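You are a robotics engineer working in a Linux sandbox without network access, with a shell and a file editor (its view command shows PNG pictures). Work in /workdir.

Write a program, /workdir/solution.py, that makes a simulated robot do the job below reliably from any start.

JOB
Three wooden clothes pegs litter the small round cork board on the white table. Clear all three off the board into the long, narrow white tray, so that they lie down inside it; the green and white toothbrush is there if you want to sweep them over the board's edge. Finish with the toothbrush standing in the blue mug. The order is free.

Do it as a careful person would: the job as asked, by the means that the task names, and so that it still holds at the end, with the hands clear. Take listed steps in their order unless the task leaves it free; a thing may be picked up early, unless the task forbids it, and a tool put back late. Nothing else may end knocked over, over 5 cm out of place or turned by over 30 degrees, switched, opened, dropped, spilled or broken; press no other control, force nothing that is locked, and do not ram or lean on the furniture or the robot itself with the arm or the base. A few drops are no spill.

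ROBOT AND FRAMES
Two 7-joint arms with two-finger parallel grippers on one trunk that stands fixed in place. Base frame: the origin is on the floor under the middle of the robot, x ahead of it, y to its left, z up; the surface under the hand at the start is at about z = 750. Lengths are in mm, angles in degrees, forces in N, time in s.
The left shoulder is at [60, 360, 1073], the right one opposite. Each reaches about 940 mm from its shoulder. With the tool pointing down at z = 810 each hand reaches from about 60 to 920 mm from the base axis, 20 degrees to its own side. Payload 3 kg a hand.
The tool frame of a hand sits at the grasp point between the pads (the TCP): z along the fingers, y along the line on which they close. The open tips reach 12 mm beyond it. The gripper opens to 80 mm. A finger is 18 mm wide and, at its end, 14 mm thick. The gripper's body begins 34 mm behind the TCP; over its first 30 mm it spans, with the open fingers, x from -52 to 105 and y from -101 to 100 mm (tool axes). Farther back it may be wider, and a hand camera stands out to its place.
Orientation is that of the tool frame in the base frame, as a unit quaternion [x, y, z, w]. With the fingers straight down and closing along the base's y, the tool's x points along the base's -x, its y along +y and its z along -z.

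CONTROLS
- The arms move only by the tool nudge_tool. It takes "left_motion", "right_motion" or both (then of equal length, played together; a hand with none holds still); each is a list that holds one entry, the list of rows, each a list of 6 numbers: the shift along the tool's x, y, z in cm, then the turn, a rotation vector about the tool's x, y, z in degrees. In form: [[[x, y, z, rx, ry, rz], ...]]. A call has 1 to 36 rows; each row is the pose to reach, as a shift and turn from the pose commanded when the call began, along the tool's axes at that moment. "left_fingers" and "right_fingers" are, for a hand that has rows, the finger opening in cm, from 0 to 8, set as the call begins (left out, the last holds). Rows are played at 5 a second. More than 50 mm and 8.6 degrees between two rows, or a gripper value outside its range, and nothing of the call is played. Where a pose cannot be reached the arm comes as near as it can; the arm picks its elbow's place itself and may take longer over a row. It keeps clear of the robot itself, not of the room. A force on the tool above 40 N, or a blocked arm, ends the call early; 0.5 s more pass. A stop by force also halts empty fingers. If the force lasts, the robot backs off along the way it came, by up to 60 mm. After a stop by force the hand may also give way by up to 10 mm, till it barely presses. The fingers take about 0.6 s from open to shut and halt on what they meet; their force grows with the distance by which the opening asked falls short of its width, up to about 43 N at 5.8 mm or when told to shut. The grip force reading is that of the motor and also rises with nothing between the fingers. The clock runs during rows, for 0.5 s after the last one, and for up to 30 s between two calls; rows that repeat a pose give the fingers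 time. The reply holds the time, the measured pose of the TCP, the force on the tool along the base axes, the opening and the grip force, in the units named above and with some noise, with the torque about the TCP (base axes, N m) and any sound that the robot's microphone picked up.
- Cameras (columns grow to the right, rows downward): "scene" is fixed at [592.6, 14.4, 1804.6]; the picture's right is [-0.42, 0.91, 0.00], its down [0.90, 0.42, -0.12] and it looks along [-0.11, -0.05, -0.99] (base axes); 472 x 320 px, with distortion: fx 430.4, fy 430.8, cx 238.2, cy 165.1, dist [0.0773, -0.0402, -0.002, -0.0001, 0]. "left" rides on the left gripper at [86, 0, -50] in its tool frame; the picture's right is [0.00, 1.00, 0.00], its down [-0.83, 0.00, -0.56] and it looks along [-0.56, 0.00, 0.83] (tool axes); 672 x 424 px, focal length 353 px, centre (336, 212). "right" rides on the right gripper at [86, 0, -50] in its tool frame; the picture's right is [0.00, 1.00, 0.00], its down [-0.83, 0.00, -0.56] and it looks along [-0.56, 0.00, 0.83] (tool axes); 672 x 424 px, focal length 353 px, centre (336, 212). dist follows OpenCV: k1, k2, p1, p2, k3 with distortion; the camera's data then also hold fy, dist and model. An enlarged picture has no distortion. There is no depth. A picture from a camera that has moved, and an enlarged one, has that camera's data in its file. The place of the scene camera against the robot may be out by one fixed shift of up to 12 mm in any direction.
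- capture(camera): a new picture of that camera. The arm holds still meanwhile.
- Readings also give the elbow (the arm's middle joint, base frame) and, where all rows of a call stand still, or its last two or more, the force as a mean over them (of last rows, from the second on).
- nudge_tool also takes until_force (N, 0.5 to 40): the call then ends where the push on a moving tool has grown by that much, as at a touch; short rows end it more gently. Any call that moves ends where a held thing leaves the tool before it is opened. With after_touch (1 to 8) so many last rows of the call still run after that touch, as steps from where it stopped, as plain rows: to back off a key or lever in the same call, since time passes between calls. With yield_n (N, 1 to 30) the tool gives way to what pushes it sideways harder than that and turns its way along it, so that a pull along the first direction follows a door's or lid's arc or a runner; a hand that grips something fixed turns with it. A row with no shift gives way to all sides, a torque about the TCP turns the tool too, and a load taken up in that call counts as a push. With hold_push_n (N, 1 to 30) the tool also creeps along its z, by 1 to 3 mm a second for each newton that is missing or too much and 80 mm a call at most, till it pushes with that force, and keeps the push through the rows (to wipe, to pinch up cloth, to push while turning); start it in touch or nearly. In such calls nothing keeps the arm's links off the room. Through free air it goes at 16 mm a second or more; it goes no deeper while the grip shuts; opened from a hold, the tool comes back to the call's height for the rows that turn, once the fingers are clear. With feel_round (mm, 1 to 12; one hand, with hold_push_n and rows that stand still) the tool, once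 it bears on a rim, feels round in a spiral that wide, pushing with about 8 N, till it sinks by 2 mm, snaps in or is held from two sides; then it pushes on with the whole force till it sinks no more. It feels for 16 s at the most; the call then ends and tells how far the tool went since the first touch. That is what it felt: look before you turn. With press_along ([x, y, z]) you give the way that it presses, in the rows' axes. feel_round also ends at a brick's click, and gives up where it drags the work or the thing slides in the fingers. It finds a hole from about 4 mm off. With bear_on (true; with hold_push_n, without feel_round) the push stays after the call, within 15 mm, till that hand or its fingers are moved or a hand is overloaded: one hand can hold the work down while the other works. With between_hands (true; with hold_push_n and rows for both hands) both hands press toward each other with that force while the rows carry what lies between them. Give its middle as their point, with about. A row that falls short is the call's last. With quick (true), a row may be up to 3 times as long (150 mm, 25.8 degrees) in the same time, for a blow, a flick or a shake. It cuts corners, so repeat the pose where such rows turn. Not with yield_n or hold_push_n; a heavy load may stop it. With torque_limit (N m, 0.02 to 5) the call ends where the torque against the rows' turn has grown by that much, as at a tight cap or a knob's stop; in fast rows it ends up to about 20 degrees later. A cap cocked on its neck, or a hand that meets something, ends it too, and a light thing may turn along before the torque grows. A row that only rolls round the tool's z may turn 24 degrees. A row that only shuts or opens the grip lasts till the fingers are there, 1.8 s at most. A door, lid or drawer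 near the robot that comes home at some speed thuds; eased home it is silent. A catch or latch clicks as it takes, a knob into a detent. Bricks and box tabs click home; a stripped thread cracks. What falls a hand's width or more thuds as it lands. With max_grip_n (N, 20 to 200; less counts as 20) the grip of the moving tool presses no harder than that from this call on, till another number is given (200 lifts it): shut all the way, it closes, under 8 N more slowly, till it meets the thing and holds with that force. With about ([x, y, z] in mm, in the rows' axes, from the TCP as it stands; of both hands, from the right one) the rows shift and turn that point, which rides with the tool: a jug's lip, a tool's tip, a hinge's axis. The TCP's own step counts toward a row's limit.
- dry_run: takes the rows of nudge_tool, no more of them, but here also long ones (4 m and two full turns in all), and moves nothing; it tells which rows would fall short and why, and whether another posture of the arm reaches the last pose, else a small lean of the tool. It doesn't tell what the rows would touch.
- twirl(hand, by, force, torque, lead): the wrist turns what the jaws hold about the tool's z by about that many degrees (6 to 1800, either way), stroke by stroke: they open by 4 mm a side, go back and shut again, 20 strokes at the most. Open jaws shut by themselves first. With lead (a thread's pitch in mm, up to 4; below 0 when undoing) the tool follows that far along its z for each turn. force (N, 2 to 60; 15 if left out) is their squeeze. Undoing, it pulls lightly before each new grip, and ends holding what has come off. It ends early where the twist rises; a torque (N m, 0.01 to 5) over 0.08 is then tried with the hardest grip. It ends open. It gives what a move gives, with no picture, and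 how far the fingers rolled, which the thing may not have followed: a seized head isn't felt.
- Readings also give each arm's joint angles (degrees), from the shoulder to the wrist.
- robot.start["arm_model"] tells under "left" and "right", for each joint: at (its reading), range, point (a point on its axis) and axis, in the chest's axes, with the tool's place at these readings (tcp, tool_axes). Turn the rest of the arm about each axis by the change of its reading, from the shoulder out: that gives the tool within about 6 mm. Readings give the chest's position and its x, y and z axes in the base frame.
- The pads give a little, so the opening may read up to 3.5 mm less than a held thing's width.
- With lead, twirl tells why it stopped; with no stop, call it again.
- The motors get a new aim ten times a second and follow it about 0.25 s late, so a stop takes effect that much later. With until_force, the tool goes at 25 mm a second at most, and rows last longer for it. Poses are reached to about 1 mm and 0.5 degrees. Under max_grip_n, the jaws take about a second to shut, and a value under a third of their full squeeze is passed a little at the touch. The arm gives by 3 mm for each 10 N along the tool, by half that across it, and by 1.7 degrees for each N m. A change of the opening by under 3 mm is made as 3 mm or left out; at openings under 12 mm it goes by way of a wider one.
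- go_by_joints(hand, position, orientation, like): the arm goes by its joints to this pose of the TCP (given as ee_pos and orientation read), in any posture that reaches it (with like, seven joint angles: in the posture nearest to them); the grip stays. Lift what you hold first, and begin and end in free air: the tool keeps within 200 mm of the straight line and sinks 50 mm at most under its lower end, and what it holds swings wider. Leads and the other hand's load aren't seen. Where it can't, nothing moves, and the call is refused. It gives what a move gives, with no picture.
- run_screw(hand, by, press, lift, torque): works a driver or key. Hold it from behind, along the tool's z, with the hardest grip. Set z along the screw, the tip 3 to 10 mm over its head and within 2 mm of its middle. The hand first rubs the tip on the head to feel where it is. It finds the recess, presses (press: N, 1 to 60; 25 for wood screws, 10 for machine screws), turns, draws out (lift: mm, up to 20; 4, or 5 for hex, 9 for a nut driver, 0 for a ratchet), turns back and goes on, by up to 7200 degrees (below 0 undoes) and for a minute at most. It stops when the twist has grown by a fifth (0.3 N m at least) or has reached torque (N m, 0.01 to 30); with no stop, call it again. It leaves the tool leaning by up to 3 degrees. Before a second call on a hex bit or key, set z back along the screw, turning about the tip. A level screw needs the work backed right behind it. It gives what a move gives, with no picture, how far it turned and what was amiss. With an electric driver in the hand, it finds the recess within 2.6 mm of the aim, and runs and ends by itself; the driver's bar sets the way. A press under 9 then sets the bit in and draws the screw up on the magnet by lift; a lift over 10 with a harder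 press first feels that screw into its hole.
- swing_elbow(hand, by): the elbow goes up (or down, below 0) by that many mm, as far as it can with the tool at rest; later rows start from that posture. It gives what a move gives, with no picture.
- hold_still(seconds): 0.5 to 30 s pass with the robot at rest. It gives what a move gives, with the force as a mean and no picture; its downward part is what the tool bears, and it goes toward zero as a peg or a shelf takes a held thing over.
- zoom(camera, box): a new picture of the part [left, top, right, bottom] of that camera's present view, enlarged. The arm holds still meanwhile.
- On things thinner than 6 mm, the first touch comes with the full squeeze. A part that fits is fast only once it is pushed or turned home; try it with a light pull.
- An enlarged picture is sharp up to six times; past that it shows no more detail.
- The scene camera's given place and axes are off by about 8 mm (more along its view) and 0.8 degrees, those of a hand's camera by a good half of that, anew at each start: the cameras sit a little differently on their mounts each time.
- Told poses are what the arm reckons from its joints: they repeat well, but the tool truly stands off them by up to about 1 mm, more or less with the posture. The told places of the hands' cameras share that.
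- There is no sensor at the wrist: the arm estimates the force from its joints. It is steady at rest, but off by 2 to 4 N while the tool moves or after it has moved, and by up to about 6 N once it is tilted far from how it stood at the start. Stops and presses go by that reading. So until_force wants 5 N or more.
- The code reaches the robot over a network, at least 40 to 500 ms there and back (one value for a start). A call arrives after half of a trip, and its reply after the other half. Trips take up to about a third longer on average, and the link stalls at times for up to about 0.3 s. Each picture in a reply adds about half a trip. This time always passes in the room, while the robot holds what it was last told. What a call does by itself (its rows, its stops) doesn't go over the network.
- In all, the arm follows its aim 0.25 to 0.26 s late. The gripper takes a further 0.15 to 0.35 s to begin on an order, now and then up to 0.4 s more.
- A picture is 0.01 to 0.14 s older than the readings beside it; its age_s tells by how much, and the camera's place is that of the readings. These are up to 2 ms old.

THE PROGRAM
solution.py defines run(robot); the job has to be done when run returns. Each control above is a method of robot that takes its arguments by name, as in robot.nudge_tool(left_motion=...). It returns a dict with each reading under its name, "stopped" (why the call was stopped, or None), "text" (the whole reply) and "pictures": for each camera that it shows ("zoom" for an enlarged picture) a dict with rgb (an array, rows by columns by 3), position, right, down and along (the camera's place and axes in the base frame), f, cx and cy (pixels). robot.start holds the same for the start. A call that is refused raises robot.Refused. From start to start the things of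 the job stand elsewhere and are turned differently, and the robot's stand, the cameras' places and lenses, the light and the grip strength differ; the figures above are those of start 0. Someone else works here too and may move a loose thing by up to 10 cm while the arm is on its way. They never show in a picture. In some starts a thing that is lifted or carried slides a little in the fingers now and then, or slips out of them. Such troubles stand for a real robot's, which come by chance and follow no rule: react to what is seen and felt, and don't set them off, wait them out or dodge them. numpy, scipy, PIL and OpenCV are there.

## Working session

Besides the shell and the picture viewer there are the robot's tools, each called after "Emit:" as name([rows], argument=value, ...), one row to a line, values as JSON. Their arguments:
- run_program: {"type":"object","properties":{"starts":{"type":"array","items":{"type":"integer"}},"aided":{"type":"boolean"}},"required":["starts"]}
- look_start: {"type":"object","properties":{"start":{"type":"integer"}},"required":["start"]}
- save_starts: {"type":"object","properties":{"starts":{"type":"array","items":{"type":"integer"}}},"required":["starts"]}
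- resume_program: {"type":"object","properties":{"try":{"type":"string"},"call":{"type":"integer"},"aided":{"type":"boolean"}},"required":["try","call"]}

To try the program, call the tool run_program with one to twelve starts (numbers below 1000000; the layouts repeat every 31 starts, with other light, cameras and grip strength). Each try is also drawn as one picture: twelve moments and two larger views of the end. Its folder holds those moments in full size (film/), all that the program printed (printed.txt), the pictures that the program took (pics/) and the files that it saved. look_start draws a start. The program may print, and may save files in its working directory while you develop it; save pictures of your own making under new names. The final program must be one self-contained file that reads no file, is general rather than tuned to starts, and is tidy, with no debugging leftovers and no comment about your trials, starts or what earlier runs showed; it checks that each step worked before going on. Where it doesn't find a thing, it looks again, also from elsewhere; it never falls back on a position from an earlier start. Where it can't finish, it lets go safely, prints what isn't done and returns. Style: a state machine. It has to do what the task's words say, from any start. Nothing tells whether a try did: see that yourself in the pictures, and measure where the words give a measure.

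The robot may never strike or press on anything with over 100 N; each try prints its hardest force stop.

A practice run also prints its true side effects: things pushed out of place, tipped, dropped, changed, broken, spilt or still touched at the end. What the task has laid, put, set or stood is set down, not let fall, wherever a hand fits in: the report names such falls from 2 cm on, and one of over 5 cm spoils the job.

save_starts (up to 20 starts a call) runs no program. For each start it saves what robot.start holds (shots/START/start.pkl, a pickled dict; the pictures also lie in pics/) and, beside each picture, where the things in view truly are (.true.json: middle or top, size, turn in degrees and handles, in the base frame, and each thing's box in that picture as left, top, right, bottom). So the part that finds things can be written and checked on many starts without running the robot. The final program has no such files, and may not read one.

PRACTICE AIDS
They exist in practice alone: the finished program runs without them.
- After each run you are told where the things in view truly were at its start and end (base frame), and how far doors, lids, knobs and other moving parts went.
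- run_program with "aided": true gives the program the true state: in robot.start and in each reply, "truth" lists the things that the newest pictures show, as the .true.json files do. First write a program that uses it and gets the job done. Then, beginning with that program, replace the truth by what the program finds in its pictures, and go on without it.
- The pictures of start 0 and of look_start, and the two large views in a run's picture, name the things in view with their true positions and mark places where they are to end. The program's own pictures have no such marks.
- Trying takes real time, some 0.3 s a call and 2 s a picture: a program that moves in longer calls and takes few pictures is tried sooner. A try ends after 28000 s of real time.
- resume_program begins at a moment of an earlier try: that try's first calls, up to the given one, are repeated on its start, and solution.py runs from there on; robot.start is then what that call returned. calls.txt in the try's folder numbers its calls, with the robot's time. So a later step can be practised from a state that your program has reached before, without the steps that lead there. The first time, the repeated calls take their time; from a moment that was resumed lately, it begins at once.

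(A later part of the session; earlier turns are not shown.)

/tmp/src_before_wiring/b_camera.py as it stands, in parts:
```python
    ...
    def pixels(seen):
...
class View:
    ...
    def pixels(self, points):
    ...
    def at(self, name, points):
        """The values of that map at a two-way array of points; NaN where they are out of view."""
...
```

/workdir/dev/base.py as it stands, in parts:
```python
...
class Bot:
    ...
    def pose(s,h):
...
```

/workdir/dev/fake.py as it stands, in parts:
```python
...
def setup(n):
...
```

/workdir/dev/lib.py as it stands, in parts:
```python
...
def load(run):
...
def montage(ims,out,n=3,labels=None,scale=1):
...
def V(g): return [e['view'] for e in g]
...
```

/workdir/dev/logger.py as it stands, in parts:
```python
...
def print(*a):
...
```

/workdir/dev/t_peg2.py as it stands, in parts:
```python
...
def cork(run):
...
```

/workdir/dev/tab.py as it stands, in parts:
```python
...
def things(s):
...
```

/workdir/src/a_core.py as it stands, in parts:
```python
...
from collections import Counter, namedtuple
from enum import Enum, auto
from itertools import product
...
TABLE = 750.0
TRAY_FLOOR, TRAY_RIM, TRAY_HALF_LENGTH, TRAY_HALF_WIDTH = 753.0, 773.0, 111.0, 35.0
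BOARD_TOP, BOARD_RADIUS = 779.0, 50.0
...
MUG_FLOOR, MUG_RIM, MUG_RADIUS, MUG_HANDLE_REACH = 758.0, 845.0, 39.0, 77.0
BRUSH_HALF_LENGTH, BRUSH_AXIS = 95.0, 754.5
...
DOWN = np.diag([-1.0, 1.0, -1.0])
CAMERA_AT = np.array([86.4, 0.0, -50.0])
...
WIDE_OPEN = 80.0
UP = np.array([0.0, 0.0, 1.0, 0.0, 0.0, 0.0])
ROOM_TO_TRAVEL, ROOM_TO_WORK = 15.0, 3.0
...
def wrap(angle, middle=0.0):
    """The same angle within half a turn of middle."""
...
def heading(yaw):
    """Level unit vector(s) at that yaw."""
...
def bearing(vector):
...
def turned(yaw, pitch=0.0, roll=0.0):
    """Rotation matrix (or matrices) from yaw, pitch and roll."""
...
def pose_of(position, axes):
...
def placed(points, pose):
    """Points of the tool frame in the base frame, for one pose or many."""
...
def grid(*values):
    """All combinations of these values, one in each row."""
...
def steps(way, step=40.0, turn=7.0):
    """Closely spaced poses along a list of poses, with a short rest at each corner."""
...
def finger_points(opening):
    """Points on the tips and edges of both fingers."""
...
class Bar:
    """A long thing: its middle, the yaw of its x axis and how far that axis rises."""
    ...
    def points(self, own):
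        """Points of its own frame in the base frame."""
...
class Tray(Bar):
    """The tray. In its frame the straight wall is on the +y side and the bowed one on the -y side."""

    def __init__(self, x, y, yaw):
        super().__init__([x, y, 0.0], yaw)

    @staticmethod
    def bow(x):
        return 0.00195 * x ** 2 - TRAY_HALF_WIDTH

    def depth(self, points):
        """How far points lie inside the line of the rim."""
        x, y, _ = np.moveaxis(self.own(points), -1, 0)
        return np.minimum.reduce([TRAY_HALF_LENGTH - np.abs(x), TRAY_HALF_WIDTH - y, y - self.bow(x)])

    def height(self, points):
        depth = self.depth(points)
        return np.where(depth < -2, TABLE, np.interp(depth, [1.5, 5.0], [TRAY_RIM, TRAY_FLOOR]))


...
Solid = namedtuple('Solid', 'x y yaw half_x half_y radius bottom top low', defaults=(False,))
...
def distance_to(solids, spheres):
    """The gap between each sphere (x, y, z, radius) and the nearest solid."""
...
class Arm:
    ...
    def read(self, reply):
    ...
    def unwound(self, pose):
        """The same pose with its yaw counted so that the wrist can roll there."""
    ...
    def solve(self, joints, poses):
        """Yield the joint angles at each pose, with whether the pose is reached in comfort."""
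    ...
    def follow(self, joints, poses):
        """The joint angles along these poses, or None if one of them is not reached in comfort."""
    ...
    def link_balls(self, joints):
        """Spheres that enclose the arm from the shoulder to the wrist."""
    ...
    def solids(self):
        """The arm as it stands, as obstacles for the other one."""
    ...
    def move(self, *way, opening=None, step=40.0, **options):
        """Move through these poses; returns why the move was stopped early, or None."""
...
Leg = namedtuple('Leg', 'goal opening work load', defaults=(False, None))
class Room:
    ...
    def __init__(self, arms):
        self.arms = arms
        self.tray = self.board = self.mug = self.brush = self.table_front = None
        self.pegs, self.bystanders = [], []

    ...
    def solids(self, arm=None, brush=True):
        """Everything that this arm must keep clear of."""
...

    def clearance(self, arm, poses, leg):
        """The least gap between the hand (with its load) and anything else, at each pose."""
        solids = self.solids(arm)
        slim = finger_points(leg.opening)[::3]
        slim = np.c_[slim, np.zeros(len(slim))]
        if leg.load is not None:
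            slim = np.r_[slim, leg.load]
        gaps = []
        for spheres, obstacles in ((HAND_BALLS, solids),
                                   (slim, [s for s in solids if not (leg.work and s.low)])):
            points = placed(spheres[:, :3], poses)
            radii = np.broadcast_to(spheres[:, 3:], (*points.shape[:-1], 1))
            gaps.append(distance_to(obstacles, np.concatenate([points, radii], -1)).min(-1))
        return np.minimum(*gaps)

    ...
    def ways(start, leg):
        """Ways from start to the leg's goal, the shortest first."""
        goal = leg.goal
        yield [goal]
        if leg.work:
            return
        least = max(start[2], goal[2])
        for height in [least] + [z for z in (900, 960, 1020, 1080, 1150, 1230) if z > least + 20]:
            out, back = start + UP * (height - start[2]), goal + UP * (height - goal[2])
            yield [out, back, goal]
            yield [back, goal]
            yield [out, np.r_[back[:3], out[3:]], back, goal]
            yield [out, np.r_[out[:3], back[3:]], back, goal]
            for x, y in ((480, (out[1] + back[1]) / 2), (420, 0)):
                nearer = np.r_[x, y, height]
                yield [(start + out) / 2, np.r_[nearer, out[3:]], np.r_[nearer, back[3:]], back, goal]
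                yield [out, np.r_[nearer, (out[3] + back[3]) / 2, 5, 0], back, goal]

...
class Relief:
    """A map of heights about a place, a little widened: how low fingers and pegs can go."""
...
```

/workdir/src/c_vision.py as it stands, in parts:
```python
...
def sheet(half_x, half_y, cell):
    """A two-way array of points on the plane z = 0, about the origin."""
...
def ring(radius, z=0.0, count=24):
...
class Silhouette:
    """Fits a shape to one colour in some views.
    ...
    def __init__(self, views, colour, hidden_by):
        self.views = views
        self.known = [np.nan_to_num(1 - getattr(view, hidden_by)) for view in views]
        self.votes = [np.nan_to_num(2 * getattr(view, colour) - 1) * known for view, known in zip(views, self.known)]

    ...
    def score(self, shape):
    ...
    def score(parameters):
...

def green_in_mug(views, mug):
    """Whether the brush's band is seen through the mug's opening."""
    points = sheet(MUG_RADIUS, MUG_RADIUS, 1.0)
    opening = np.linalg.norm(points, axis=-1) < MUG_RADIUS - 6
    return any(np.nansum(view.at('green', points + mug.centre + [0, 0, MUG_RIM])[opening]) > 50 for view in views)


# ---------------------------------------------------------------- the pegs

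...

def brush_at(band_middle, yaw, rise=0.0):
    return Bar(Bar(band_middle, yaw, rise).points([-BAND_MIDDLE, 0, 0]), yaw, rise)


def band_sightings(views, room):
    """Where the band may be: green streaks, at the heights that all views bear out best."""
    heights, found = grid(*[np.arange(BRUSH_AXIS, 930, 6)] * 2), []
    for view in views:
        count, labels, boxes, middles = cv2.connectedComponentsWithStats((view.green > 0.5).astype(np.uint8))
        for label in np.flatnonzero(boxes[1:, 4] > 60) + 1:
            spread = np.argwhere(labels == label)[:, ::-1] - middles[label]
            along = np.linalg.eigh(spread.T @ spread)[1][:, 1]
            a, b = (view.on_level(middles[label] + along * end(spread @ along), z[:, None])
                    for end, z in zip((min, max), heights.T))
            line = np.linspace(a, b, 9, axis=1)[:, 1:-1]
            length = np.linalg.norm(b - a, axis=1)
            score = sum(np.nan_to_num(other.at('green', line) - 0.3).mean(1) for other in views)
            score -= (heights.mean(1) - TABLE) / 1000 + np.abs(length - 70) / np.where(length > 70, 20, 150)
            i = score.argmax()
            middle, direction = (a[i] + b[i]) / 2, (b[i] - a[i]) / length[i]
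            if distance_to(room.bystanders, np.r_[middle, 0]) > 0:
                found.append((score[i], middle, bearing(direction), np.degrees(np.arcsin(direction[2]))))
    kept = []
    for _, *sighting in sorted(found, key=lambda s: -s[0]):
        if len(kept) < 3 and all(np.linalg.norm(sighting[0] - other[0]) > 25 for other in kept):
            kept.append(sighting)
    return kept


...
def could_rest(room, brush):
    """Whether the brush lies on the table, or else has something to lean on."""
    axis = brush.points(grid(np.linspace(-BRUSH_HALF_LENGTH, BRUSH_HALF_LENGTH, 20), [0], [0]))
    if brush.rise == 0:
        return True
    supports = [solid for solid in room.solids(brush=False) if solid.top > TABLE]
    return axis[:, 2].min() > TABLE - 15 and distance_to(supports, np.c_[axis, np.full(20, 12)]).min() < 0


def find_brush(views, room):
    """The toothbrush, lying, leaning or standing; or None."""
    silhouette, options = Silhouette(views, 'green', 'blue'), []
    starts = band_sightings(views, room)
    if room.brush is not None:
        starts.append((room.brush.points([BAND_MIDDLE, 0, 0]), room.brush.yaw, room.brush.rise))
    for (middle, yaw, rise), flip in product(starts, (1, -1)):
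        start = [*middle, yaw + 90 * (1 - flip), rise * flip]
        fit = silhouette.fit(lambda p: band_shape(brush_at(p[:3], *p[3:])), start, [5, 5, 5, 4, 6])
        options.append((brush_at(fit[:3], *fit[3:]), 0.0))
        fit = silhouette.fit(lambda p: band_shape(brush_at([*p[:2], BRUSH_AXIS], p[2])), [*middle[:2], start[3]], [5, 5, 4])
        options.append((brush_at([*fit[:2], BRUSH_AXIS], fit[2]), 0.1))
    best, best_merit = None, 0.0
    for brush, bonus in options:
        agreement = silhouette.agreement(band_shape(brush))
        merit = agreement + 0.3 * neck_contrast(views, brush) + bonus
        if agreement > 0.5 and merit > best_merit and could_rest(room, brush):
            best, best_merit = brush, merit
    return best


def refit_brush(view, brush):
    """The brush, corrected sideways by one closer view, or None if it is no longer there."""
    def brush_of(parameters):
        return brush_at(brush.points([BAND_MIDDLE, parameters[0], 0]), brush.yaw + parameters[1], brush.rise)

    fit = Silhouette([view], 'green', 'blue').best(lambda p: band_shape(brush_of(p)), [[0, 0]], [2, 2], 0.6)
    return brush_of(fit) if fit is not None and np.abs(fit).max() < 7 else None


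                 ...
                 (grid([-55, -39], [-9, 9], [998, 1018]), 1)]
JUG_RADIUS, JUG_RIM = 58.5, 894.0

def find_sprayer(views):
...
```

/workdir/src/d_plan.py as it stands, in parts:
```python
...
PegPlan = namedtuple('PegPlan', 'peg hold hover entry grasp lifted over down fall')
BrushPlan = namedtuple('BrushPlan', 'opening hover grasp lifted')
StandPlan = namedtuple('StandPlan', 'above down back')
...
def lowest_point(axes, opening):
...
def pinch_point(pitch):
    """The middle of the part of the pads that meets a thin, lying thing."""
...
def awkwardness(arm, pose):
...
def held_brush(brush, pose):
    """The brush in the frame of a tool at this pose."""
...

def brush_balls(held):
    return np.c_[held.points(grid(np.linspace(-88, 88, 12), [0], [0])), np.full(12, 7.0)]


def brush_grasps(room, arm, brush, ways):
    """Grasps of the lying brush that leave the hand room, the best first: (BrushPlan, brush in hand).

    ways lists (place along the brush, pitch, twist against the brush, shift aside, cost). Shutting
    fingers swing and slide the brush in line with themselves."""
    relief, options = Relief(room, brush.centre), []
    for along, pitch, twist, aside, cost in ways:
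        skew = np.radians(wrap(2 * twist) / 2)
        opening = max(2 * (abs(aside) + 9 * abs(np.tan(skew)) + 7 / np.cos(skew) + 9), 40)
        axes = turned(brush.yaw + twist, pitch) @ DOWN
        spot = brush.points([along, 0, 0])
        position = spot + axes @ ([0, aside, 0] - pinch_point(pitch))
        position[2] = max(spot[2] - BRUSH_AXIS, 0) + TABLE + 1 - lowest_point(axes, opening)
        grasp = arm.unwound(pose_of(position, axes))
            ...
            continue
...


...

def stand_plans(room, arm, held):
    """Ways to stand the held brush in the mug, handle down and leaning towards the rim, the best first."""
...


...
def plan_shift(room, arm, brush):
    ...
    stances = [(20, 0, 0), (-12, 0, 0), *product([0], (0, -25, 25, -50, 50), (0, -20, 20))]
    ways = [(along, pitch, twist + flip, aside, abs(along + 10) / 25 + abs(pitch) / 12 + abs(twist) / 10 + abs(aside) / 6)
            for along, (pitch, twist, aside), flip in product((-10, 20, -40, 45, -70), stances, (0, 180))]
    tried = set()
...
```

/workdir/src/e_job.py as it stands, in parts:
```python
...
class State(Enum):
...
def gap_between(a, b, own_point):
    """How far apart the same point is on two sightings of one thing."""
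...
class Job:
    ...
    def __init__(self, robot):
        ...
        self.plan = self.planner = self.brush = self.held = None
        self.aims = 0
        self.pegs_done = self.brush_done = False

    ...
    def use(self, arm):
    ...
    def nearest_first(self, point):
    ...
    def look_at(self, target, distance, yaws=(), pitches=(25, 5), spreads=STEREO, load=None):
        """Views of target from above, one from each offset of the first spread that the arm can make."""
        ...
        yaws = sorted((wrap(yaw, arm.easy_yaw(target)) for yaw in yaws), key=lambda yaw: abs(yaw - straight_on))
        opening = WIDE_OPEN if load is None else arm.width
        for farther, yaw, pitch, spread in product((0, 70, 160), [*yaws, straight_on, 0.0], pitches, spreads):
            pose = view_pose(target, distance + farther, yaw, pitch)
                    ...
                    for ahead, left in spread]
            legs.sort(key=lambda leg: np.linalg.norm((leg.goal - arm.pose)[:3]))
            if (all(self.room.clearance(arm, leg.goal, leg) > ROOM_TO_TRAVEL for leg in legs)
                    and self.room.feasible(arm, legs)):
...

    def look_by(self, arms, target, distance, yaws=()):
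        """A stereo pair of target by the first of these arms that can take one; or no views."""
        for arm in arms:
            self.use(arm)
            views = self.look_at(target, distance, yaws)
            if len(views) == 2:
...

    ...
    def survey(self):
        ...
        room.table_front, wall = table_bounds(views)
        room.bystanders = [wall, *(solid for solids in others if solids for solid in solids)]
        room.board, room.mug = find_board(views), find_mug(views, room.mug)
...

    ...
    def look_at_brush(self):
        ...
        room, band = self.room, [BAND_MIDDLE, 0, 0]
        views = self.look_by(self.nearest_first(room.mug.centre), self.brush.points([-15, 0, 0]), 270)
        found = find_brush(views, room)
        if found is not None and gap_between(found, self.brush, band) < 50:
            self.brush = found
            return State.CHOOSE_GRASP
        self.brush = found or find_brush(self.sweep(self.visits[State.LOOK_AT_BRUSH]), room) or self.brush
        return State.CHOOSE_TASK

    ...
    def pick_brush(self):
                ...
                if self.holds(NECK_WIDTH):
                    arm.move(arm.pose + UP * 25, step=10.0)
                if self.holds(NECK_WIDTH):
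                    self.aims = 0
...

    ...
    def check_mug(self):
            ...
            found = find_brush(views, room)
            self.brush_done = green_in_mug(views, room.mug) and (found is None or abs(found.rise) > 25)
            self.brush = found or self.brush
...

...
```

```bash
cd /workdir/dev; cat fake.py truth.py; cat t_br.py
```

```text
from lib import *
from tab import things
class Fake:
    def __init__(s,n):
        s.start=pickle.load(open(f'/workdir/shots/{n}/start.pkl','rb'))
def setup(n):
    global calibrate
    
    r=Fake(n); arms=[Arm(r,'left'),Arm(r,'right')]; room=Room(arms); T=things(n)
    if n+31<40: T+= [t for t in things(n+31) if 'paddle' in t['name']]
    t_fill(room,T); t_fixed(room,T)
    if room.board is None: room.board=room.tray.points([-88,11,BOARD_TOP])
    if len(room.pegs)<3: room.pegs=[Bar(room.tray.points([-86,y,784]),room.tray.yaw-1) for y in(33,5,-23)]
    for a in arms: go(room,a,Leg(a.rest,80))
    return arms,room
def go(room,a,leg):
    f=room.route(a,leg); assert f is not None,('no route',a.pose,leg.goal); a.pose=leg.goal.copy(); a.joints=f[1]; return f[0]
if __name__=='__main__':
  for n in [int(x) for x in sys.argv[1:]] or range(31):
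    arms,room=setup(n); a=min(arms,key=lambda a:np.linalg.norm(a.shoulder[:2]-room.board[:2])); out=f'{n} {a.side[0]} '; t=time.time()
    todo=sorted(room.pegs,key=lambda p:-room.tray.own(p.centre)[1])
    while todo and os.environ.get('PEGS','1')=='1':
        p=plan_peg(room,a,todo,Counter())
        if p is None: out+='NONE'; break
        R=tool_axes(p.down)@p.hold.axes.T; c=p.down[:3]-R@p.hold.at; c[2]=758; new=Bar(c,bearing(R[:,0]))
        go(room,a,Leg(p.hover,80))
        todo.remove(p.peg); room.pegs.remove(p.peg); room.pegs.append(new); o=room.tray.own(c)
        out+=f'[w{p.hold.width:.0f} s{p.hold.slide:.0f} y{p.grasp[3]:.0f} p{p.grasp[4]:.0f} ({o[0]:.0f},{o[1]:.0f},{wrap(2*(new.yaw-room.tray.yaw))/2:.0f}) f{p.fall:.0f}] '
    out+=f'{time.time()-t:.1f}s | '; go(room,a,Leg(a.rest,80)); brush=room.brush; room.brush=None
    rng=np.random.default_rng(n+int(os.environ.get('SEED',0))*100)
    if os.environ.get('SEED'):
        while True:
            b=Bar(brush.centre+heading(rng.uniform(0,360))*rng.uniform(50,100),brush.yaw+rng.uniform(-20,20)); P=b.points(grid(np.linspace(-95,95,9),[0],[0]))
            if distance_to(room.solids()[1:],np.c_[P,np.full(9,20)]).min()>0 and P[:,0].min()>245: brush=b; break
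    t=time.time()
    for k in range(3):
        order=sorted(arms,key=lambda a:np.linalg.norm(a.shoulder[:2]-room.mug.centre[:2])); done=False
        for a in order:
            r=plan_brush(room,a,brush)
            if r: out+=f'{a.side[0]} tw{wrap(r[0].grasp[3]-brush.yaw):.0f} p{r[0].grasp[4]:.0f} o{r[0].opening:.0f} OK'; done=True; break
        if done: break
        for a in sorted(arms,key=lambda a:np.linalg.norm(a.shoulder[:2]-brush.centre[:2])):
            r=plan_shift(room,a,brush)
            if r:
                tw=wrap(r[0].grasp[3]-brush.yaw); brush=brush_in_room(r[1],plan_lay(room,a,r[1],open_spots(room,brush),pick_legs(r[0]))); out+=f'shift {a.side[0]} tw{tw:.0f} p{r[0].grasp[4]:.0f} o{r[0].opening:.0f} -> {brush.centre[:2].round()} {brush.yaw:.0f}; '; break
        else: out+='NO SHIFT'; break
    print(out,f'{time.time()-t:.1f}s',flush=True)
def named(T,n): return [t for t in T if t['name']==n]
def t_mug(T):
    m=named(T,'mug')[0]; c=np.array(m['centre'],float); d=(np.array(m['handles'][0])-c)*[1,1,0]; y=bearing(d)
    return Mug((c-19*heading(y))*[1,1,0],float(y))
def t_brush(T):
    t=named(T,'old toothbrush')[0]; return Bar([*t['centre'][:2],BRUSH_AXIS],t['yaw'])
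def t_fill(room,T):
    if named(T,'drip tray'):
        t=named(T,'drip tray')[0]; room.tray=Tray(*t['centre'][:2],t['yaw']); room.tray=Tray(*room.tray.points([0,-.35,0])[:2],t['yaw'])
    if named(T,'coaster'): room.board=np.r_[named(T,'coaster')[0]['centre'][:2],BOARD_TOP]
    if named(T,'clothes peg'): room.pegs=[Bar(t['centre'],t['yaw']) for t in named(T,'clothes peg')]
    if named(T,'mug'): room.mug=t_mug(T)
    if named(T,'old toothbrush'): room.brush=t_brush(T)
def t_fixed(room,T):
    b=named(T,'spray bottle')[0]['centre']; room.bystanders.append(Solid(b[0],b[1],-20,30,4,33,0,1028))
    room.bystanders.append(Solid(b[0]+5,b[1]-129,0,0,0,70,0,903))
    p=named(T,'blue cold water paddle'); p=p[0]['centre'] if p else [850,348]
    room.bystanders.append(Solid(p[0]+140,p[1]+49,0,146,141,10,0,1145)); room.bystanders.append(Solid(p[0]-15,p[1]+50,0,20,65,18,890,1040))
    room.bystanders.append(Solid(600,p[1]-981-500,0,2000,500,0,0,3000)); room.table_front=p[0]-551
DBG=[]
DBG2=[]
from lib import *
import warnings; warnings.simplefilter('ignore')
def tb(T):
    t=named(T,'old toothbrush')
    if not t: return None
    t=t[0]; c=np.array(t['centre'],float); h=np.array(t['handles'][0],float)
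    if c[2]<762: return Bar([*c[:2],BRUSH_AXIS],t['yaw'] if abs(wrap(bearing(c-h)-t['yaw']))<10 else bearing(c-h))
    d=c-h; return Bar(c,bearing(d),np.degrees(np.arctan2(d[2],np.hypot(*d[:2]))))
def f(run):
    L=load(run); G=groups(L); v=V(G[0]); r=troom(G[0][-1],L); b=named(r.T,'spray bottle')[0]['centre']; DBG.clear()
    j=find_jug(v); out=f"{run} jug {j and np.round([j[0].x-b[0],j[0].y-b[1]])} {DBG[-1]:.4f} (left views only {find_jug(v[1:5:3]) and ''}{DBG[-1]:.4f})"; by=find_sprayer(v); E=[]
    for g in G:
        tag=g[0]['tag']; r=troom(g[-1],L); r.bystanders+=by; r.brush=None; T=tb(g[-1]['truth']) or tb(r.T)
        if tag in('start','PICK_BRUSH','LOOK_FOR_BRUSH') and len(g)>1:
            br=find_brush(V(g),r); e=br and np.round([*T.own(br.centre),wrap(br.yaw-T.yaw),br.rise-T.rise],1)
            if br and T.rise==0 and tag!='start' and np.abs(e).max()<3: E.append(e)
            elif not(br and tag=='start' and np.abs(e).max()<6): out+=f"\n    {tag} {g[0]['n']} {e} rise {T.rise:.0f} {br and stands_in(r.mug,br)}"
        elif tag in('PICK_BRUSH','STAND_BRUSH') and g[0]['state'][g[0]['cam']+'_width']<9:
            e=g[0]; held=Bar([16.2,0,21.3],0,28) if abs(e['pose'][4]-18)>2 else Bar([20,0,17],0,18); held=Bar(held.centre,180,-held.rise)
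            h=refit_held(e['view'],e['pose'],held); o=lambda p:(np.array(p)-e['pose'][:3])@tool_axes(e['pose']); t=named(e['truth'],'old toothbrush')
            out+=f"\n    held {h and np.round([*held.own(h.centre)[[0,2]],h.rise-held.rise],1)} handle err {h and t and np.round(h.own(o(t[0]['handles'][0]))+[38,0,0],1)}"
    return out+f"\n    lying {len(E)} worst {np.abs(E).max(0) if E else ''}"
print('\n'.join(pmap(f,sys.argv[1:] or RUNS)))
```

```bash
cd /workdir/dev; cat > sp.py <<'E'
from lib import *
from tab import things
print([t for t in things(0) if 'spray' in t['name']][:2])
ims=[]
for run in ('011_start32','011_start20','011_start61'):
    L=load(run); G=[e for e in L if e['tag'] in('start','SURVEY')]; s=find_sprayer(V(G))[0]; print(s)
    f=Bar([s.x,s.y,0],s.yaw)
    parts=[np.r_[ring(1,0)*[54,34,0]+[0,0,752],ring(1,0)*[54,34,0]+[0,0,870],ring(24,950)], np.r_[grid([-60,58],[-17,17],[985,1024]),grid([-50,24],[-20,20],[945])]]
    k=0
    for e in L:
        v=e['view']; c=v.pixels(f.points([[0,0,880]]))[0]
        if 60<c[0]<610 and 40<c[1]<330 and k<3:
            k+=1; im=(v.rgb*1.2).clip(0,255).astype(np.uint8).copy()
            for p in parts: cv2.polylines(im,[cv2.convexHull(np.rint(v.pixels(f.points(p))).astype(np.int32))],True,(255,0,0),1)
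            ims.append(im)
        del e['view']
montage(ims,'m.png',3,None,0.8)
E
python sp.py
```

```text
[{'name': 'spray bottle trigger', 'centre': [636.0, -308.0, 975.0], 'handles': [[630.0, -305.0, 970.0]], 'moves': 'turns', 'axis': [-0.34, -0.94, 0.0], 'pivot': [640.0, -309.0, 998.0], 'now': -0.0, 'shut_open': [0.0, 20.0], 'box': [282, 198, 310, 239]}, {'name': 'spray bottle', 'centre': [671.0, -320.0, 885.0], 'size': [111.0, 58.0, 270.0], 'yaw': -20.0, 'tilt': 0, 'foot_top_z': [750.0, 1020.0], 'box': [247, 102, 332, 340]}]
Solid(x=np.float64(609.1581628428596), y=np.float64(-217.13737621956346), yaw=np.float64(341.4703958729662), half_x=30, half_y=4, radius=33, bottom=0, top=1028, low=False)
Solid(x=np.float64(664.8930211790484), y=np.float64(-256.07864425059927), yaw=np.float64(341.2727153297243), half_x=30, half_y=4, radius=33, bottom=0, top=1028, low=False)
Solid(x=np.float64(613.0289387801298), y=np.float64(-326.73534644831716), yaw=np.float64(338.56843580113775), half_x=30, half_y=4, radius=33, bottom=0, top=1028, low=False)
```

View /workdir/view/m.png

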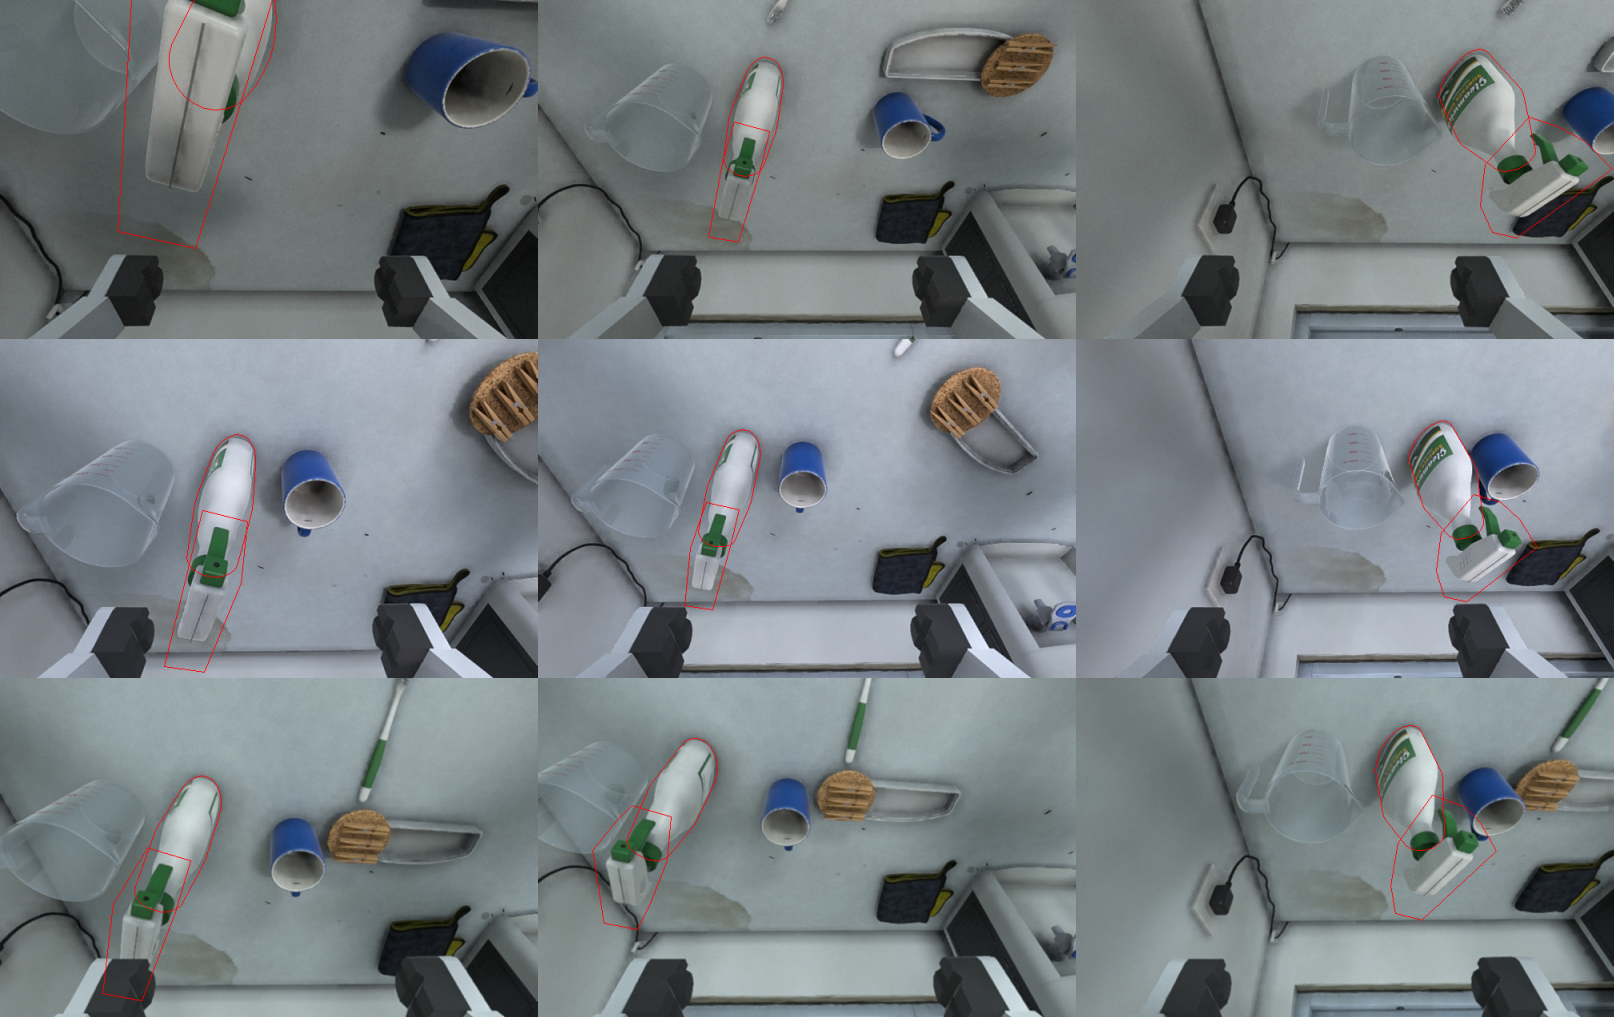

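```bash
cd /workdir/dev; cat > r20.py <<'E'
from fake import *
arms,room=setup(20); a=arms[1]
L=load('011_start20'); e=[e for e in L if e['tag']=='STAND_BRUSH'][0]
a.read(e['state']); a.pose[3]=wrap(a.pose[3],225)
room.pegs=[]; room.bystanders[0]=Solid(665,-256,341.3,30,4,33,0,1028)
back=np.array([684,-134,927,225,-36,0.]); j=a.follow(a.joints,steps([a.pose,back]))
print(j is not None, np.degrees(a.joints)); 
j=list(a.solve(a.joints,steps([a.pose,back])))[-1][0]; a.joints=j; a.pose=back; print(np.degrees(j), np.degrees(a.limits).T)
room.brush=Bar([654,-162,844],-135,64)
leg=Leg(a.rest,80)
print(room.clearance(a,np.array([back,a.rest]),leg))
for w in list(room.ways(back,leg))[:10]:
    P=steps([back,*w],25.); c=room.clearance(a,P,leg); S=list(a.solve(a.joints,P)); bad=[i for i,s in enumerate(S) if not s[1]]
    links=np.array([a.link_balls(q)[4:] for q,_ in S])
    print(len(P),c.min().round(1),c.argmin(),bad[:3],bad and np.degrees(S[bad[0]][0]),distance_to(room.solids(a),links).min().round(1))
E
python r20.py
```

```text
True [   3.4   54.3   30.2   70.   -33.4   98.9 -188.5]
[  10.8   60.8   29.    47.9  -33.7  111.4 -193. ] [[-164.  -99. -164.    6. -164.  -33. -209.]
 [ 164.   99.  164.  174.  164.  179.  119.]]
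[ 49.6 183.5]
38 -32.7 6 [] [] 77.3
52 49.6 0 [3, 4, 5] [  19.2   66.    24.9   21.9  -35.2  128.  -201.5] -276.2
40 -32.7 6 [] [] 77.3
65 49.6 0 [3, 4, 5] [  19.2   66.    24.9   21.9  -35.2  128.  -201.5] -276.2
65 49.6 0 [3, 4, 5] [  19.2   66.    24.9   21.9  -35.2  128.  -201.5] -452.4
65 45.7 8 [3, 4, 5] [  16.4   62.8   26.9   29.9  -34.8  124.5 -199. ] -19.5
54 49.6 0 [3, 4, 5] [  19.2   66.    24.9   21.9  -35.2  128.  -201.5] -276.2
76 49.6 0 [3, 4, 5] [  16.4   62.8   26.9   29.9  -34.8  124.5 -199. ] -92.8
54 49.6 0 [3, 4, 5] [  19.2   66.    24.9   21.9  -35.2  128.  -201.5] -276.2
55 49.6 0 [3, 4, 5] [  20.1   67.    24.1   19.6  -35.2  128.8 -202.3] -377.2
```

```bash
cd /workdir; cp -r src /tmp/src_011; cat > /tmp/p.py <<'E'
import re
def sub(f,a,b):
    s=open('/workdir/src/'+f).read(); assert s.count(a)==1,(f,a,s.count(a)); open('/workdir/src/'+f,'w').write(s.replace(a,b))
E
cat > /tmp/p1.py <<'E'
exec(open('/tmp/p.py').read())
sub('a_core.py',"from enum import","from copy import copy\nfrom enum import")
sub('a_core.py',"self.pegs, self.bystanders = [], []","self.pegs, self.bystanders, self.sprayers = [], [], []")
sub('a_core.py',"""            yield [out, np.r_[back[:3], out[3:]], back, goal]
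""","""            yield [np.r_[out[:4], 0, 0], back, goal]
            yield [out, np.r_[back[:3], out[3:]], back, goal]
""")
sub('a_core.py',"""    def clearance(self, arm, poses, leg):""","""    def in_sight(self, target, pose):
        \"\"\"Whether nothing tall stands between target and the camera of a hand at this pose.\"\"\"
        ray = np.linspace(placed(CAMERA_AT[None], pose)[0], target, 30)[:-1]
        return distance_to([s for s in self.solids() if not s.low], np.c_[ray, np.zeros(len(ray))]).min() > 0

    def clearance(self, arm, poses, leg):""")
sub('b_camera.py',"""    @staticmethod
    def paint(""","""    def without(self, parts):
        \"\"\"A copy in which what is green is unknown behind these convex parts, and behind wood or cork.\"\"\"
        view, hidden = copy(self), (self.orange > 0.5).astype(np.uint8)
        for points in parts:
            ahead = points[(points - self.position) @ self.axes[:, 2] > 10]
            if len(ahead) > 2:
                self.paint(hidden, self.pixels(ahead), 1)
        view.green = np.where(hidden, np.float32(np.nan), self.green)
        return view

    @staticmethod
    def paint(""")
sub('c_vision.py',"""        self.known = [np.nan_to_num(1 - getattr(view, hidden_by)) for view in views]
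""","""        self.known = [np.nan_to_num(1 - getattr(view, hidden_by)) * np.isfinite(getattr(view, colour)) for view in views]
""")
s=open('/workdir/src/c_vision.py').read(); i=s.index('def green_in_mug'); j=s.index('# ---------------------------------------------------------------- the pegs')
open('/workdir/src/c_vision.py','w').write(s[:i]+s[j:])
sub('c_vision.py',"""def band_sightings(views, room):""","""def past_sprayer(views, room):
    \"\"\"These views without the spray bottle, whose trigger and label are as green as the band.\"\"\"
    parts = [Bar([s.x, s.y, 0], s.yaw).points(part) for s in room.sprayers for part in SPRAYER_HULL]
    return [view.without(parts) for view in views]


def band_sightings(views):""")
sub('c_vision.py',"""            middle, direction = (a[i] + b[i]) / 2, (b[i] - a[i]) / length[i]
            if distance_to(room.bystanders, np.r_[middle, 0]) > 0:
                found.append((score[i], middle, bearing(direction), np.degrees(np.arcsin(direction[2]))))
""","""            direction = (b[i] - a[i]) / length[i]
            found.append((score[i], (a[i] + b[i]) / 2, bearing(direction), np.degrees(np.arcsin(direction[2]))))
""")
sub('c_vision.py',"""    axis = brush.points(grid(np.linspace(-BRUSH_HALF_LENGTH, BRUSH_HALF_LENGTH, 20), [0], [0]))
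    if brush.rise == 0:
        return True
    supports = [solid for solid in room.solids(brush=False) if solid.top > TABLE]
    return axis[:, 2].min() > TABLE - 15 and distance_to(supports, np.c_[axis, np.full(20, 12)]).min() < 0
""","""    spheres = brush_balls(brush)
    if distance_to(room.bystanders, spheres).min() < -35:
        return False
    supports = [solid for solid in room.solids(brush=False) if solid.top > TABLE]
    leans = TABLE - 12 < spheres[:, 2].min() < MUG_RIM + 15 and distance_to(supports, spheres).min() < 7
    return brush.rise == 0 or leans
""")
sub('c_vision.py',"""    silhouette, options = Silhouette(views, 'green', 'blue'), []
    starts = band_sightings(views, room)
""","""    views = past_sprayer(views, room)
    silhouette, starts, options = Silhouette(views, 'green', 'blue'), band_sightings(views), []
""")
sub('c_vision.py',"""def refit_brush(view, brush):""","""def stands_in_mug(views, room, brush):
    \"\"\"Whether the brush, as found in these views, rises out of the mug; or else whether its band is seen inside.\"\"\"
    if brush is not None and abs(brush.rise) > 25:
        at_rim = brush.points([(MUG_RIM - 25 - brush.centre[2]) / brush.axes[2, 0], 0, 0])
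        if np.linalg.norm((at_rim - room.mug.centre)[:2]) < MUG_RADIUS:
            return True
    elif brush is not None and brush.centre[2] > MUG_RIM - 10:
        return False
    points = sheet(MUG_RADIUS, MUG_RADIUS, 1.0)
    opening, points = np.linalg.norm(points, axis=-1) < MUG_RADIUS - 6, points + room.mug.centre + [0, 0, MUG_RIM]
    return any(np.nansum(view.at('green', points)[opening]) > 50 for view in past_sprayer(views, room))


def refit_brush(view, brush):""")
sub('c_vision.py',"""def brush_at(band_middle""","""def brush_balls(brush):
    return np.c_[brush.points(grid(np.linspace(-88, 88, 15), [0], [0])), np.full(15, 7.0)]


def brush_at(band_middle""")
sub('d_plan.py',"""def brush_balls(held):
    return np.c_[held.points(grid(np.linspace(-88, 88, 12), [0], [0])), np.full(12, 7.0)]


""","")
sub('c_vision.py',"""JUG_RADIUS, JUG_RIM =""","""SPRAYER_HULL = [np.r_[ring(1) * [54, 34, 0] + [0, 0, TABLE], ring(1) * [54, 34, 0] + [0, 0, 870], ring(26, 975)],
                grid(np.linspace(-62, 46, 7), [-20, 20], [945, 985, 1024])]
JUG_RADIUS, JUG_RIM =""")

s=open('/workdir/src/d_plan.py').read(); i=s.index('def brush_grasps'); j=s.index('def stand_plans')
open('/workdir/src/d_plan.py','w').write(s[:i]+'''def slides_freely(solids, brush, moved):
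    """Whether the lying brush gets to that other place without a part of it coming close to something."""
    gaps = distance_to(solids, np.linspace(brush_balls(brush), brush_balls(moved), 8))
    return (gaps > np.minimum(gaps[0], 6) - 0.5).all()


def way_from_under(room, solids, brush):
    """The level shift that draws the brush from under the board's overhang, or None if there is none."""
    spheres = brush_balls(brush)
    low = spheres[spheres[:, 2] < TRAY_RIM - 5, :3]
    if room.board is None or not len(low):
        return np.zeros(3)
    for length, yaw in product(range(0, 100, 8), range(0, 360, 20)):
        shift = length * heading(yaw)
        if (np.linalg.norm((low + shift - room.board)[:, :2], axis=1).min() > BOARD_RADIUS + 11
                and slides_freely(solids, brush, Bar(brush.centre + shift, brush.yaw, brush.rise))):
            return shift
    return None


def brush_grasps(room, arm, brush, ways):
    """Grasps of the lying brush that leave the hand room, the best first: (BrushPlan, brush in hand).

    ways lists (place along the brush, pitch, twist against the brush, shift aside, cost). Shutting
    fingers swing and slide the brush in line with themselves."""
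    relief, solids, options = Relief(room, brush.centre), room.solids(brush=False)[1:], []
    for (along, pitch, twist, aside, cost), (spare, tightness) in product(ways, ((12, 0), (4, 1.5))):
        skew = np.radians(wrap(2 * twist) / 2)
        opening = 2 * (abs(aside) + 9 * abs(np.tan(skew)) + 7 / np.cos(skew) + spare)
        axes = turned(brush.yaw + twist, pitch) @ DOWN
        spot = brush.points([along, 0, 0])
        position = spot + axes @ ([0, aside, 0] - pinch_point(pitch))
        position[2] = max(spot[2] - 9, TABLE + 1) - lowest_point(axes, opening)
        grasp = arm.unwound(pose_of(position, axes))
        lift = relief.lift(placed(np.r_[finger_points(opening), finger_points(10)], grasp))
        grasp[2] += max(lift + 1, 0)
        if opening > WIDE_OPEN or grasp[2] + lowest_point(axes, opening) > max(spot[2] - 2, TABLE + 2):
            continue
        lined_up = Bar([0, 0, 0], brush.yaw + np.degrees(skew), brush.rise)
        lined_up.centre = spot + aside * axes[:, 1] - along * lined_up.axes[:, 0]
        if lined_up.centre[0] > min(brush.centre[0] - 1, room.table_front + 30) and slides_freely(solids, brush, lined_up):
            gap = room.clearance(arm, grasp, Leg(grasp, opening, True))
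            if gap > ROOM_TO_WORK:
                options.append((cost + tightness + awkwardness(arm, grasp) + max(0, 7 - gap), opening, grasp, lined_up))
    for _, opening, grasp, lined_up in sorted(options, key=lambda o: o[0]):
        shift = way_from_under(room, solids, lined_up)
        if shift is not None:
            drawn = grasp + np.r_[shift, 0, 0, 0]
            yield BrushPlan(opening, grasp + UP * 60, grasp, drawn, drawn + UP * 25), held_brush(lined_up, grasp)


def pick_legs(plan):
    return [Leg(plan.hover, plan.opening), Leg(plan.grasp, plan.opening, True),
            Leg(plan.drawn, 10.0, True), Leg(plan.lifted, 10.0, True)]


'''+s[j:])
sub('d_plan.py',"'opening hover grasp lifted'","'opening hover grasp drawn lifted'")
sub('d_plan.py',"product((-10, 20, -40, 45, -70), stances","product((-10, 20, -40, 45, -65, -82, 72), stances")
sub('d_plan.py',"abs(twist) / 10 + abs(aside) / 6)","abs(twist) / 6 + abs(aside) / 5)")

sub('e_job.py',"""        opening = WIDE_OPEN if load is None else arm.width
        for farther,""","""        opening, options = WIDE_OPEN if load is None else arm.width, []
        for farther,""")
sub('e_job.py',"""            legs.sort(key=lambda leg: np.linalg.norm((leg.goal - arm.pose)[:3]))
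            if (all(""","""            options.append(sorted(legs, key=lambda leg: np.linalg.norm((leg.goal - arm.pose)[:3])))
        for legs in sorted(options, key=lambda legs: not all(self.room.in_sight(target, leg.goal) for leg in legs)):
            if (all(""")
sub('e_job.py',"""        for arm in arms:
            self.use(arm)
            views = self.look_at(target""","""        for arm in (*arms, arms[0]):
            self.use(arm)
            views = self.look_at(target""")
sub('e_job.py',"""        room.bystanders = [wall,""","""        room.sprayers = others[0] or []
        room.bystanders = [wall,""")
sub('e_job.py',"""        views = self.look_by(self.nearest_first(room.mug.centre), self.brush.points([-15, 0, 0]), 270)
        found = find_brush(views, room)
        if found is not None and gap_between(found, self.brush, band) < 50:
            self.brush = found
            return State.CHOOSE_GRASP
        self.brush = found or""","""        yaws = ((), (70,), (-70,))[self.brush_misses % 3]
        views = self.look_by(self.nearest_first(room.mug.centre), self.brush.points([-15, 0, 0]), 270, yaws)
        found = find_brush(views, room)
        if stands_in_mug(views, room, found):
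            self.brush = found or self.brush
            return State.CHECK_MUG
        if found is not None and gap_between(found, self.brush, band) < 50:
            self.brush = found
            return State.CHOOSE_GRASP
        self.brush_misses += found is None
        self.brush = found or""")
sub('e_job.py',"        self.aims = 0\n        self.pegs_done","        self.aims = self.brush_misses = 0\n        self.pegs_done")
sub('e_job.py',"""                    arm.move(arm.pose + UP * 25, step=10.0)
""","""                    arm.move(arm.pose + plan.drawn - plan.grasp, arm.pose + plan.lifted - plan.grasp, step=10.0)
""")
sub('e_job.py',"green_in_mug(views, room.mug) and (found is None or abs(found.rise) > 25)","stands_in_mug(views, room, found)")
E
python /tmp/p1.py; cd dev; python fake.py
```

```text
0 l [w72 s0 y-3 p0 (18,19,0) f0] [w72 s0 y-3 p0 (30,4,2) f0] [w72 s0 y-3 p0 (14,-13,2) f6] 2.0s | shift r tw0 p0 o38 -> [409.  80.] 0; r tw0 p28 o38 OK 2.1s
1 l [w72 s0 y-3 p0 (18,19,-0) f0] [w72 s0 y-3 p0 (30,4,2) f0] [w72 s0 y-3 p0 (14,-13,2) f6] 1.8s | shift r tw-180 p0 o38 -> [362. -40.] -60; l tw0 p28 o38 OK 2.1s
2 l [w72 s0 y-1 p0 (18,19,-0) f0] [w72 s0 y-1 p0 (18,3,-0) f0] [w72 s0 y-1 p0 (22,-13,4) f3] 1.7s | shift r tw-180 p20 o38 -> [409. -80.] -0; r tw0 p18 o38 OK 2.2s
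3 l [w72 s0 y-58 p0 (18,19,-0) f0] [w72 s0 y-58 p0 (30,4,2) f0] [w72 s0 y-58 p0 (14,-12,-0) f5] 1.8s | r tw0 p28 o38 OK 0.5s
4 r [w72 s0 y117 p0 (18,19,0) f0] [w72 s0 y117 p0 (18,2,-0) f0] [w72 s0 y117 p0 (14,-14,2) f8] 1.9s | shift r tw0 p20 o38 -> [409. 160.] -0; r tw0 p28 o38 OK 2.2s
5 l [w72 s0 y-97 p0 (18,19,0) f0] [w72 s0 y-97 p0 (18,2,0) f0] [w72 s0 y-97 p0 (14,-14,2) f9] 1.6s | l tw0 p28 o38 OK 0.5s
6 l [w72 s0 y-25 p0 (18,19,-0) f0] [w72 s0 y-25 p0 (18,2,-0) f0] [w72 s0 y-25 p0 (14,-13,2) f8] 1.5s | r tw0 p28 o38 OK 0.5s
7 l [w72 s0 y-151 p0 (18,19,0) f0] [w72 s0 y-151 p0 (18,2,0) f0] [w72 s0 y-151 p0 (22,-14,4) f8] 1.5s | r tw-0 p28 o38 OK 0.4s
8 l [w72 s0 y4 p0 (22,19,0) f0] [w72 s0 y4 p0 (18,2,0) f0] [w72 s0 y4 p0 (14,-14,2) f8] 1.7s | r tw0 p28 o38 OK 1.0s
9 l [w72 s0 y-40 p0 (18,19,-0) f0] [w72 s0 y-40 p0 (18,2,-0) f0] [w72 s0 y-40 p0 (14,-14,2) f9] 1.8s | l tw0 p28 o38 OK 2.2s
10 l [w72 s0 y-87 p0 (18,19,-0) f0] [w72 s0 y-87 p0 (18,2,-0) f0] [w72 s0 y-87 p0 (18,-15,4) f8] 2.0s | r tw0 p28 o38 OK 0.4s
11 l [w72 s0 y-25 p0 (18,19,0) f0] [w72 s0 y-25 p0 (18,2,0) f0] [w72 s0 y-25 p0 (14,-13,2) f8] 2.0s | shift r tw0 p0 o38 -> [409. 120.] 0; r tw0 p28 o38 OK 2.8s
12 l [w72 s0 y-106 p0 (18,19,0) f0] [w72 s0 y-106 p0 (26,4,2) f0] [w72 s0 y-106 p0 (14,-11,0) f8] 2.0s | r tw0 p28 o38 OK 0.7s
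13 r [w72 s0 y120 p0 (18,19,-0) f0] [w72 s0 y-60 p0 (18,2,0) f0] [w72 s0 y-60 p0 (14,-13,0) f9] 2.1s | r tw0 p28 o38 OK 0.5s
14 r [w72 s0 y2 p0 (18,19,0) f0] [w72 s0 y2 p0 (22,4,2) f0] [w72 s0 y2 p0 (26,-11,4) f0] 2.0s | r tw0 p28 o38 OK 0.5s
15 l [w72 s0 y-1 p0 (18,19,-0) f0] [w72 s0 y-1 p0 (18,3,0) f0] [w72 s0 y-1 p0 (22,-13,4) f3] 2.1s | shift r tw-180 p0 o38 -> [459. -40.] -0; l tw0 p28 o38 OK 2.3s
16 l [w72 s0 y-138 p0 (18,19,0) f0] [w72 s0 y-138 p0 (18,2,0) f0] [w72 s0 y-138 p0 (18,-13,2) f8] 1.9s | shift l tw0 p0 o38 -> [439.   0.] 0; r tw0 p28 o38 OK 2.8s
17 r [w72 s0 y135 p0 (18,19,0) f0] [w72 s0 y135 p0 (18,2,0) f0] [w72 s0 y135 p0 (14,-13,0) f9] 1.9s | r tw0 p28 o38 OK 0.5s
18 l [w72 s0 y-108 p0 (22,19,0) f0] [w72 s0 y-108 p0 (18,3,-2) f0] [w72 s0 y-108 p0 (14,-14,2) f9] 1.8s | l tw0 p28 o38 OK 0.9s
19 l [w72 s0 y-4 p0 (18,19,-0) f0] [w72 s0 y-4 p0 (18,2,0) f0] [w72 s0 y-4 p0 (18,-13,2) f9] 2.0s | shift l tw0 p0 o38 -> [439.   0.] -0; l tw-0 p28 o38 OK 2.0s
20 l [w72 s0 y-38 p0 (18,19,0) f0] [w72 s0 y-38 p0 (18,2,0) f0] [w72 s0 y-38 p0 (14,-13,2) f8] 2.1s | r tw0 p28 o38 OK 0.6s
21 l [w72 s0 y-108 p0 (22,19,0) f0] [w72 s0 y-108 p0 (18,2,0) f0] [w72 s0 y-108 p0 (14,-14,2) f9] 2.0s | r tw0 p28 o38 OK 0.4s
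22 l [w72 s0 y-1 p0 (18,19,-0) f0] [w72 s0 y-1 p0 (18,3,0) f0] [w72 s0 y-1 p0 (22,-13,4) f3] 1.9s | l tw0 p28 o38 OK 0.4s
23 l [w72 s0 y-1 p0 (18,19,0) f0] [w72 s0 y-1 p0 (18,3,0) f0] [w72 s0 y-1 p0 (22,-13,4) f3] 1.9s | l tw0 p28 o38 OK 0.4s
24 l [w72 s0 y-93 p0 (18,19,0) f0] [w72 s0 y-93 p0 (30,4,2) f0] [w72 s0 y-93 p0 (14,-12,0) f4] 2.2s | l tw-0 p28 o38 OK 0.4s
25 l [w72 s0 y-22 p0 (18,19,0) f0] [w72 s0 y-22 p0 (18,2,0) f0] [w72 s0 y-22 p0 (14,-14,2) f9] 2.0s | shift r tw-180 p0 o38 -> [409. -40.] -0; r tw0 p28 o38 OK 2.1s
26 l [w72 s0 y-97 p0 (18,19,0) f0] [w72 s0 y-97 p0 (18,2,0) f0] [w72 s0 y-97 p0 (14,-14,2) f9] 1.7s | r tw0 p28 o38 OK 0.4s
27 l [w72 s0 y-160 p0 (18,19,0) f0] [w72 s0 y-160 p0 (18,2,0) f0] [w72 s0 y20 p0 (22,-14,4) f7] 1.9s | r tw0 p28 o38 OK 0.7s
28 l [w72 s0 y-1 p0 (18,19,-0) f0] [w72 s0 y-1 p0 (18,3,0) f0] [w72 s0 y-1 p0 (22,-13,4) f3] 1.8s | shift r tw-180 p20 o38 -> [396. 240.] 30; r tw0 p18 o38 OK 3.2s
29 l [w72 s0 y-66 p0 (18,19,0) f0] [w72 s0 y-66 p0 (18,2,0) f0] [w72 s0 y-66 p0 (18,-13,2) f8] 2.2s | l tw0 p28 o38 OK 1.0s
30 r [w72 s0 y174 p28 (18,20,-2) f1] [w12 s-17 y84 p15 (10,5,0) f9] [w12 s0 y84 p15 (-2,-10,0) f19] 7.1s | r tw0 p28 o38 OK 0.5s
```

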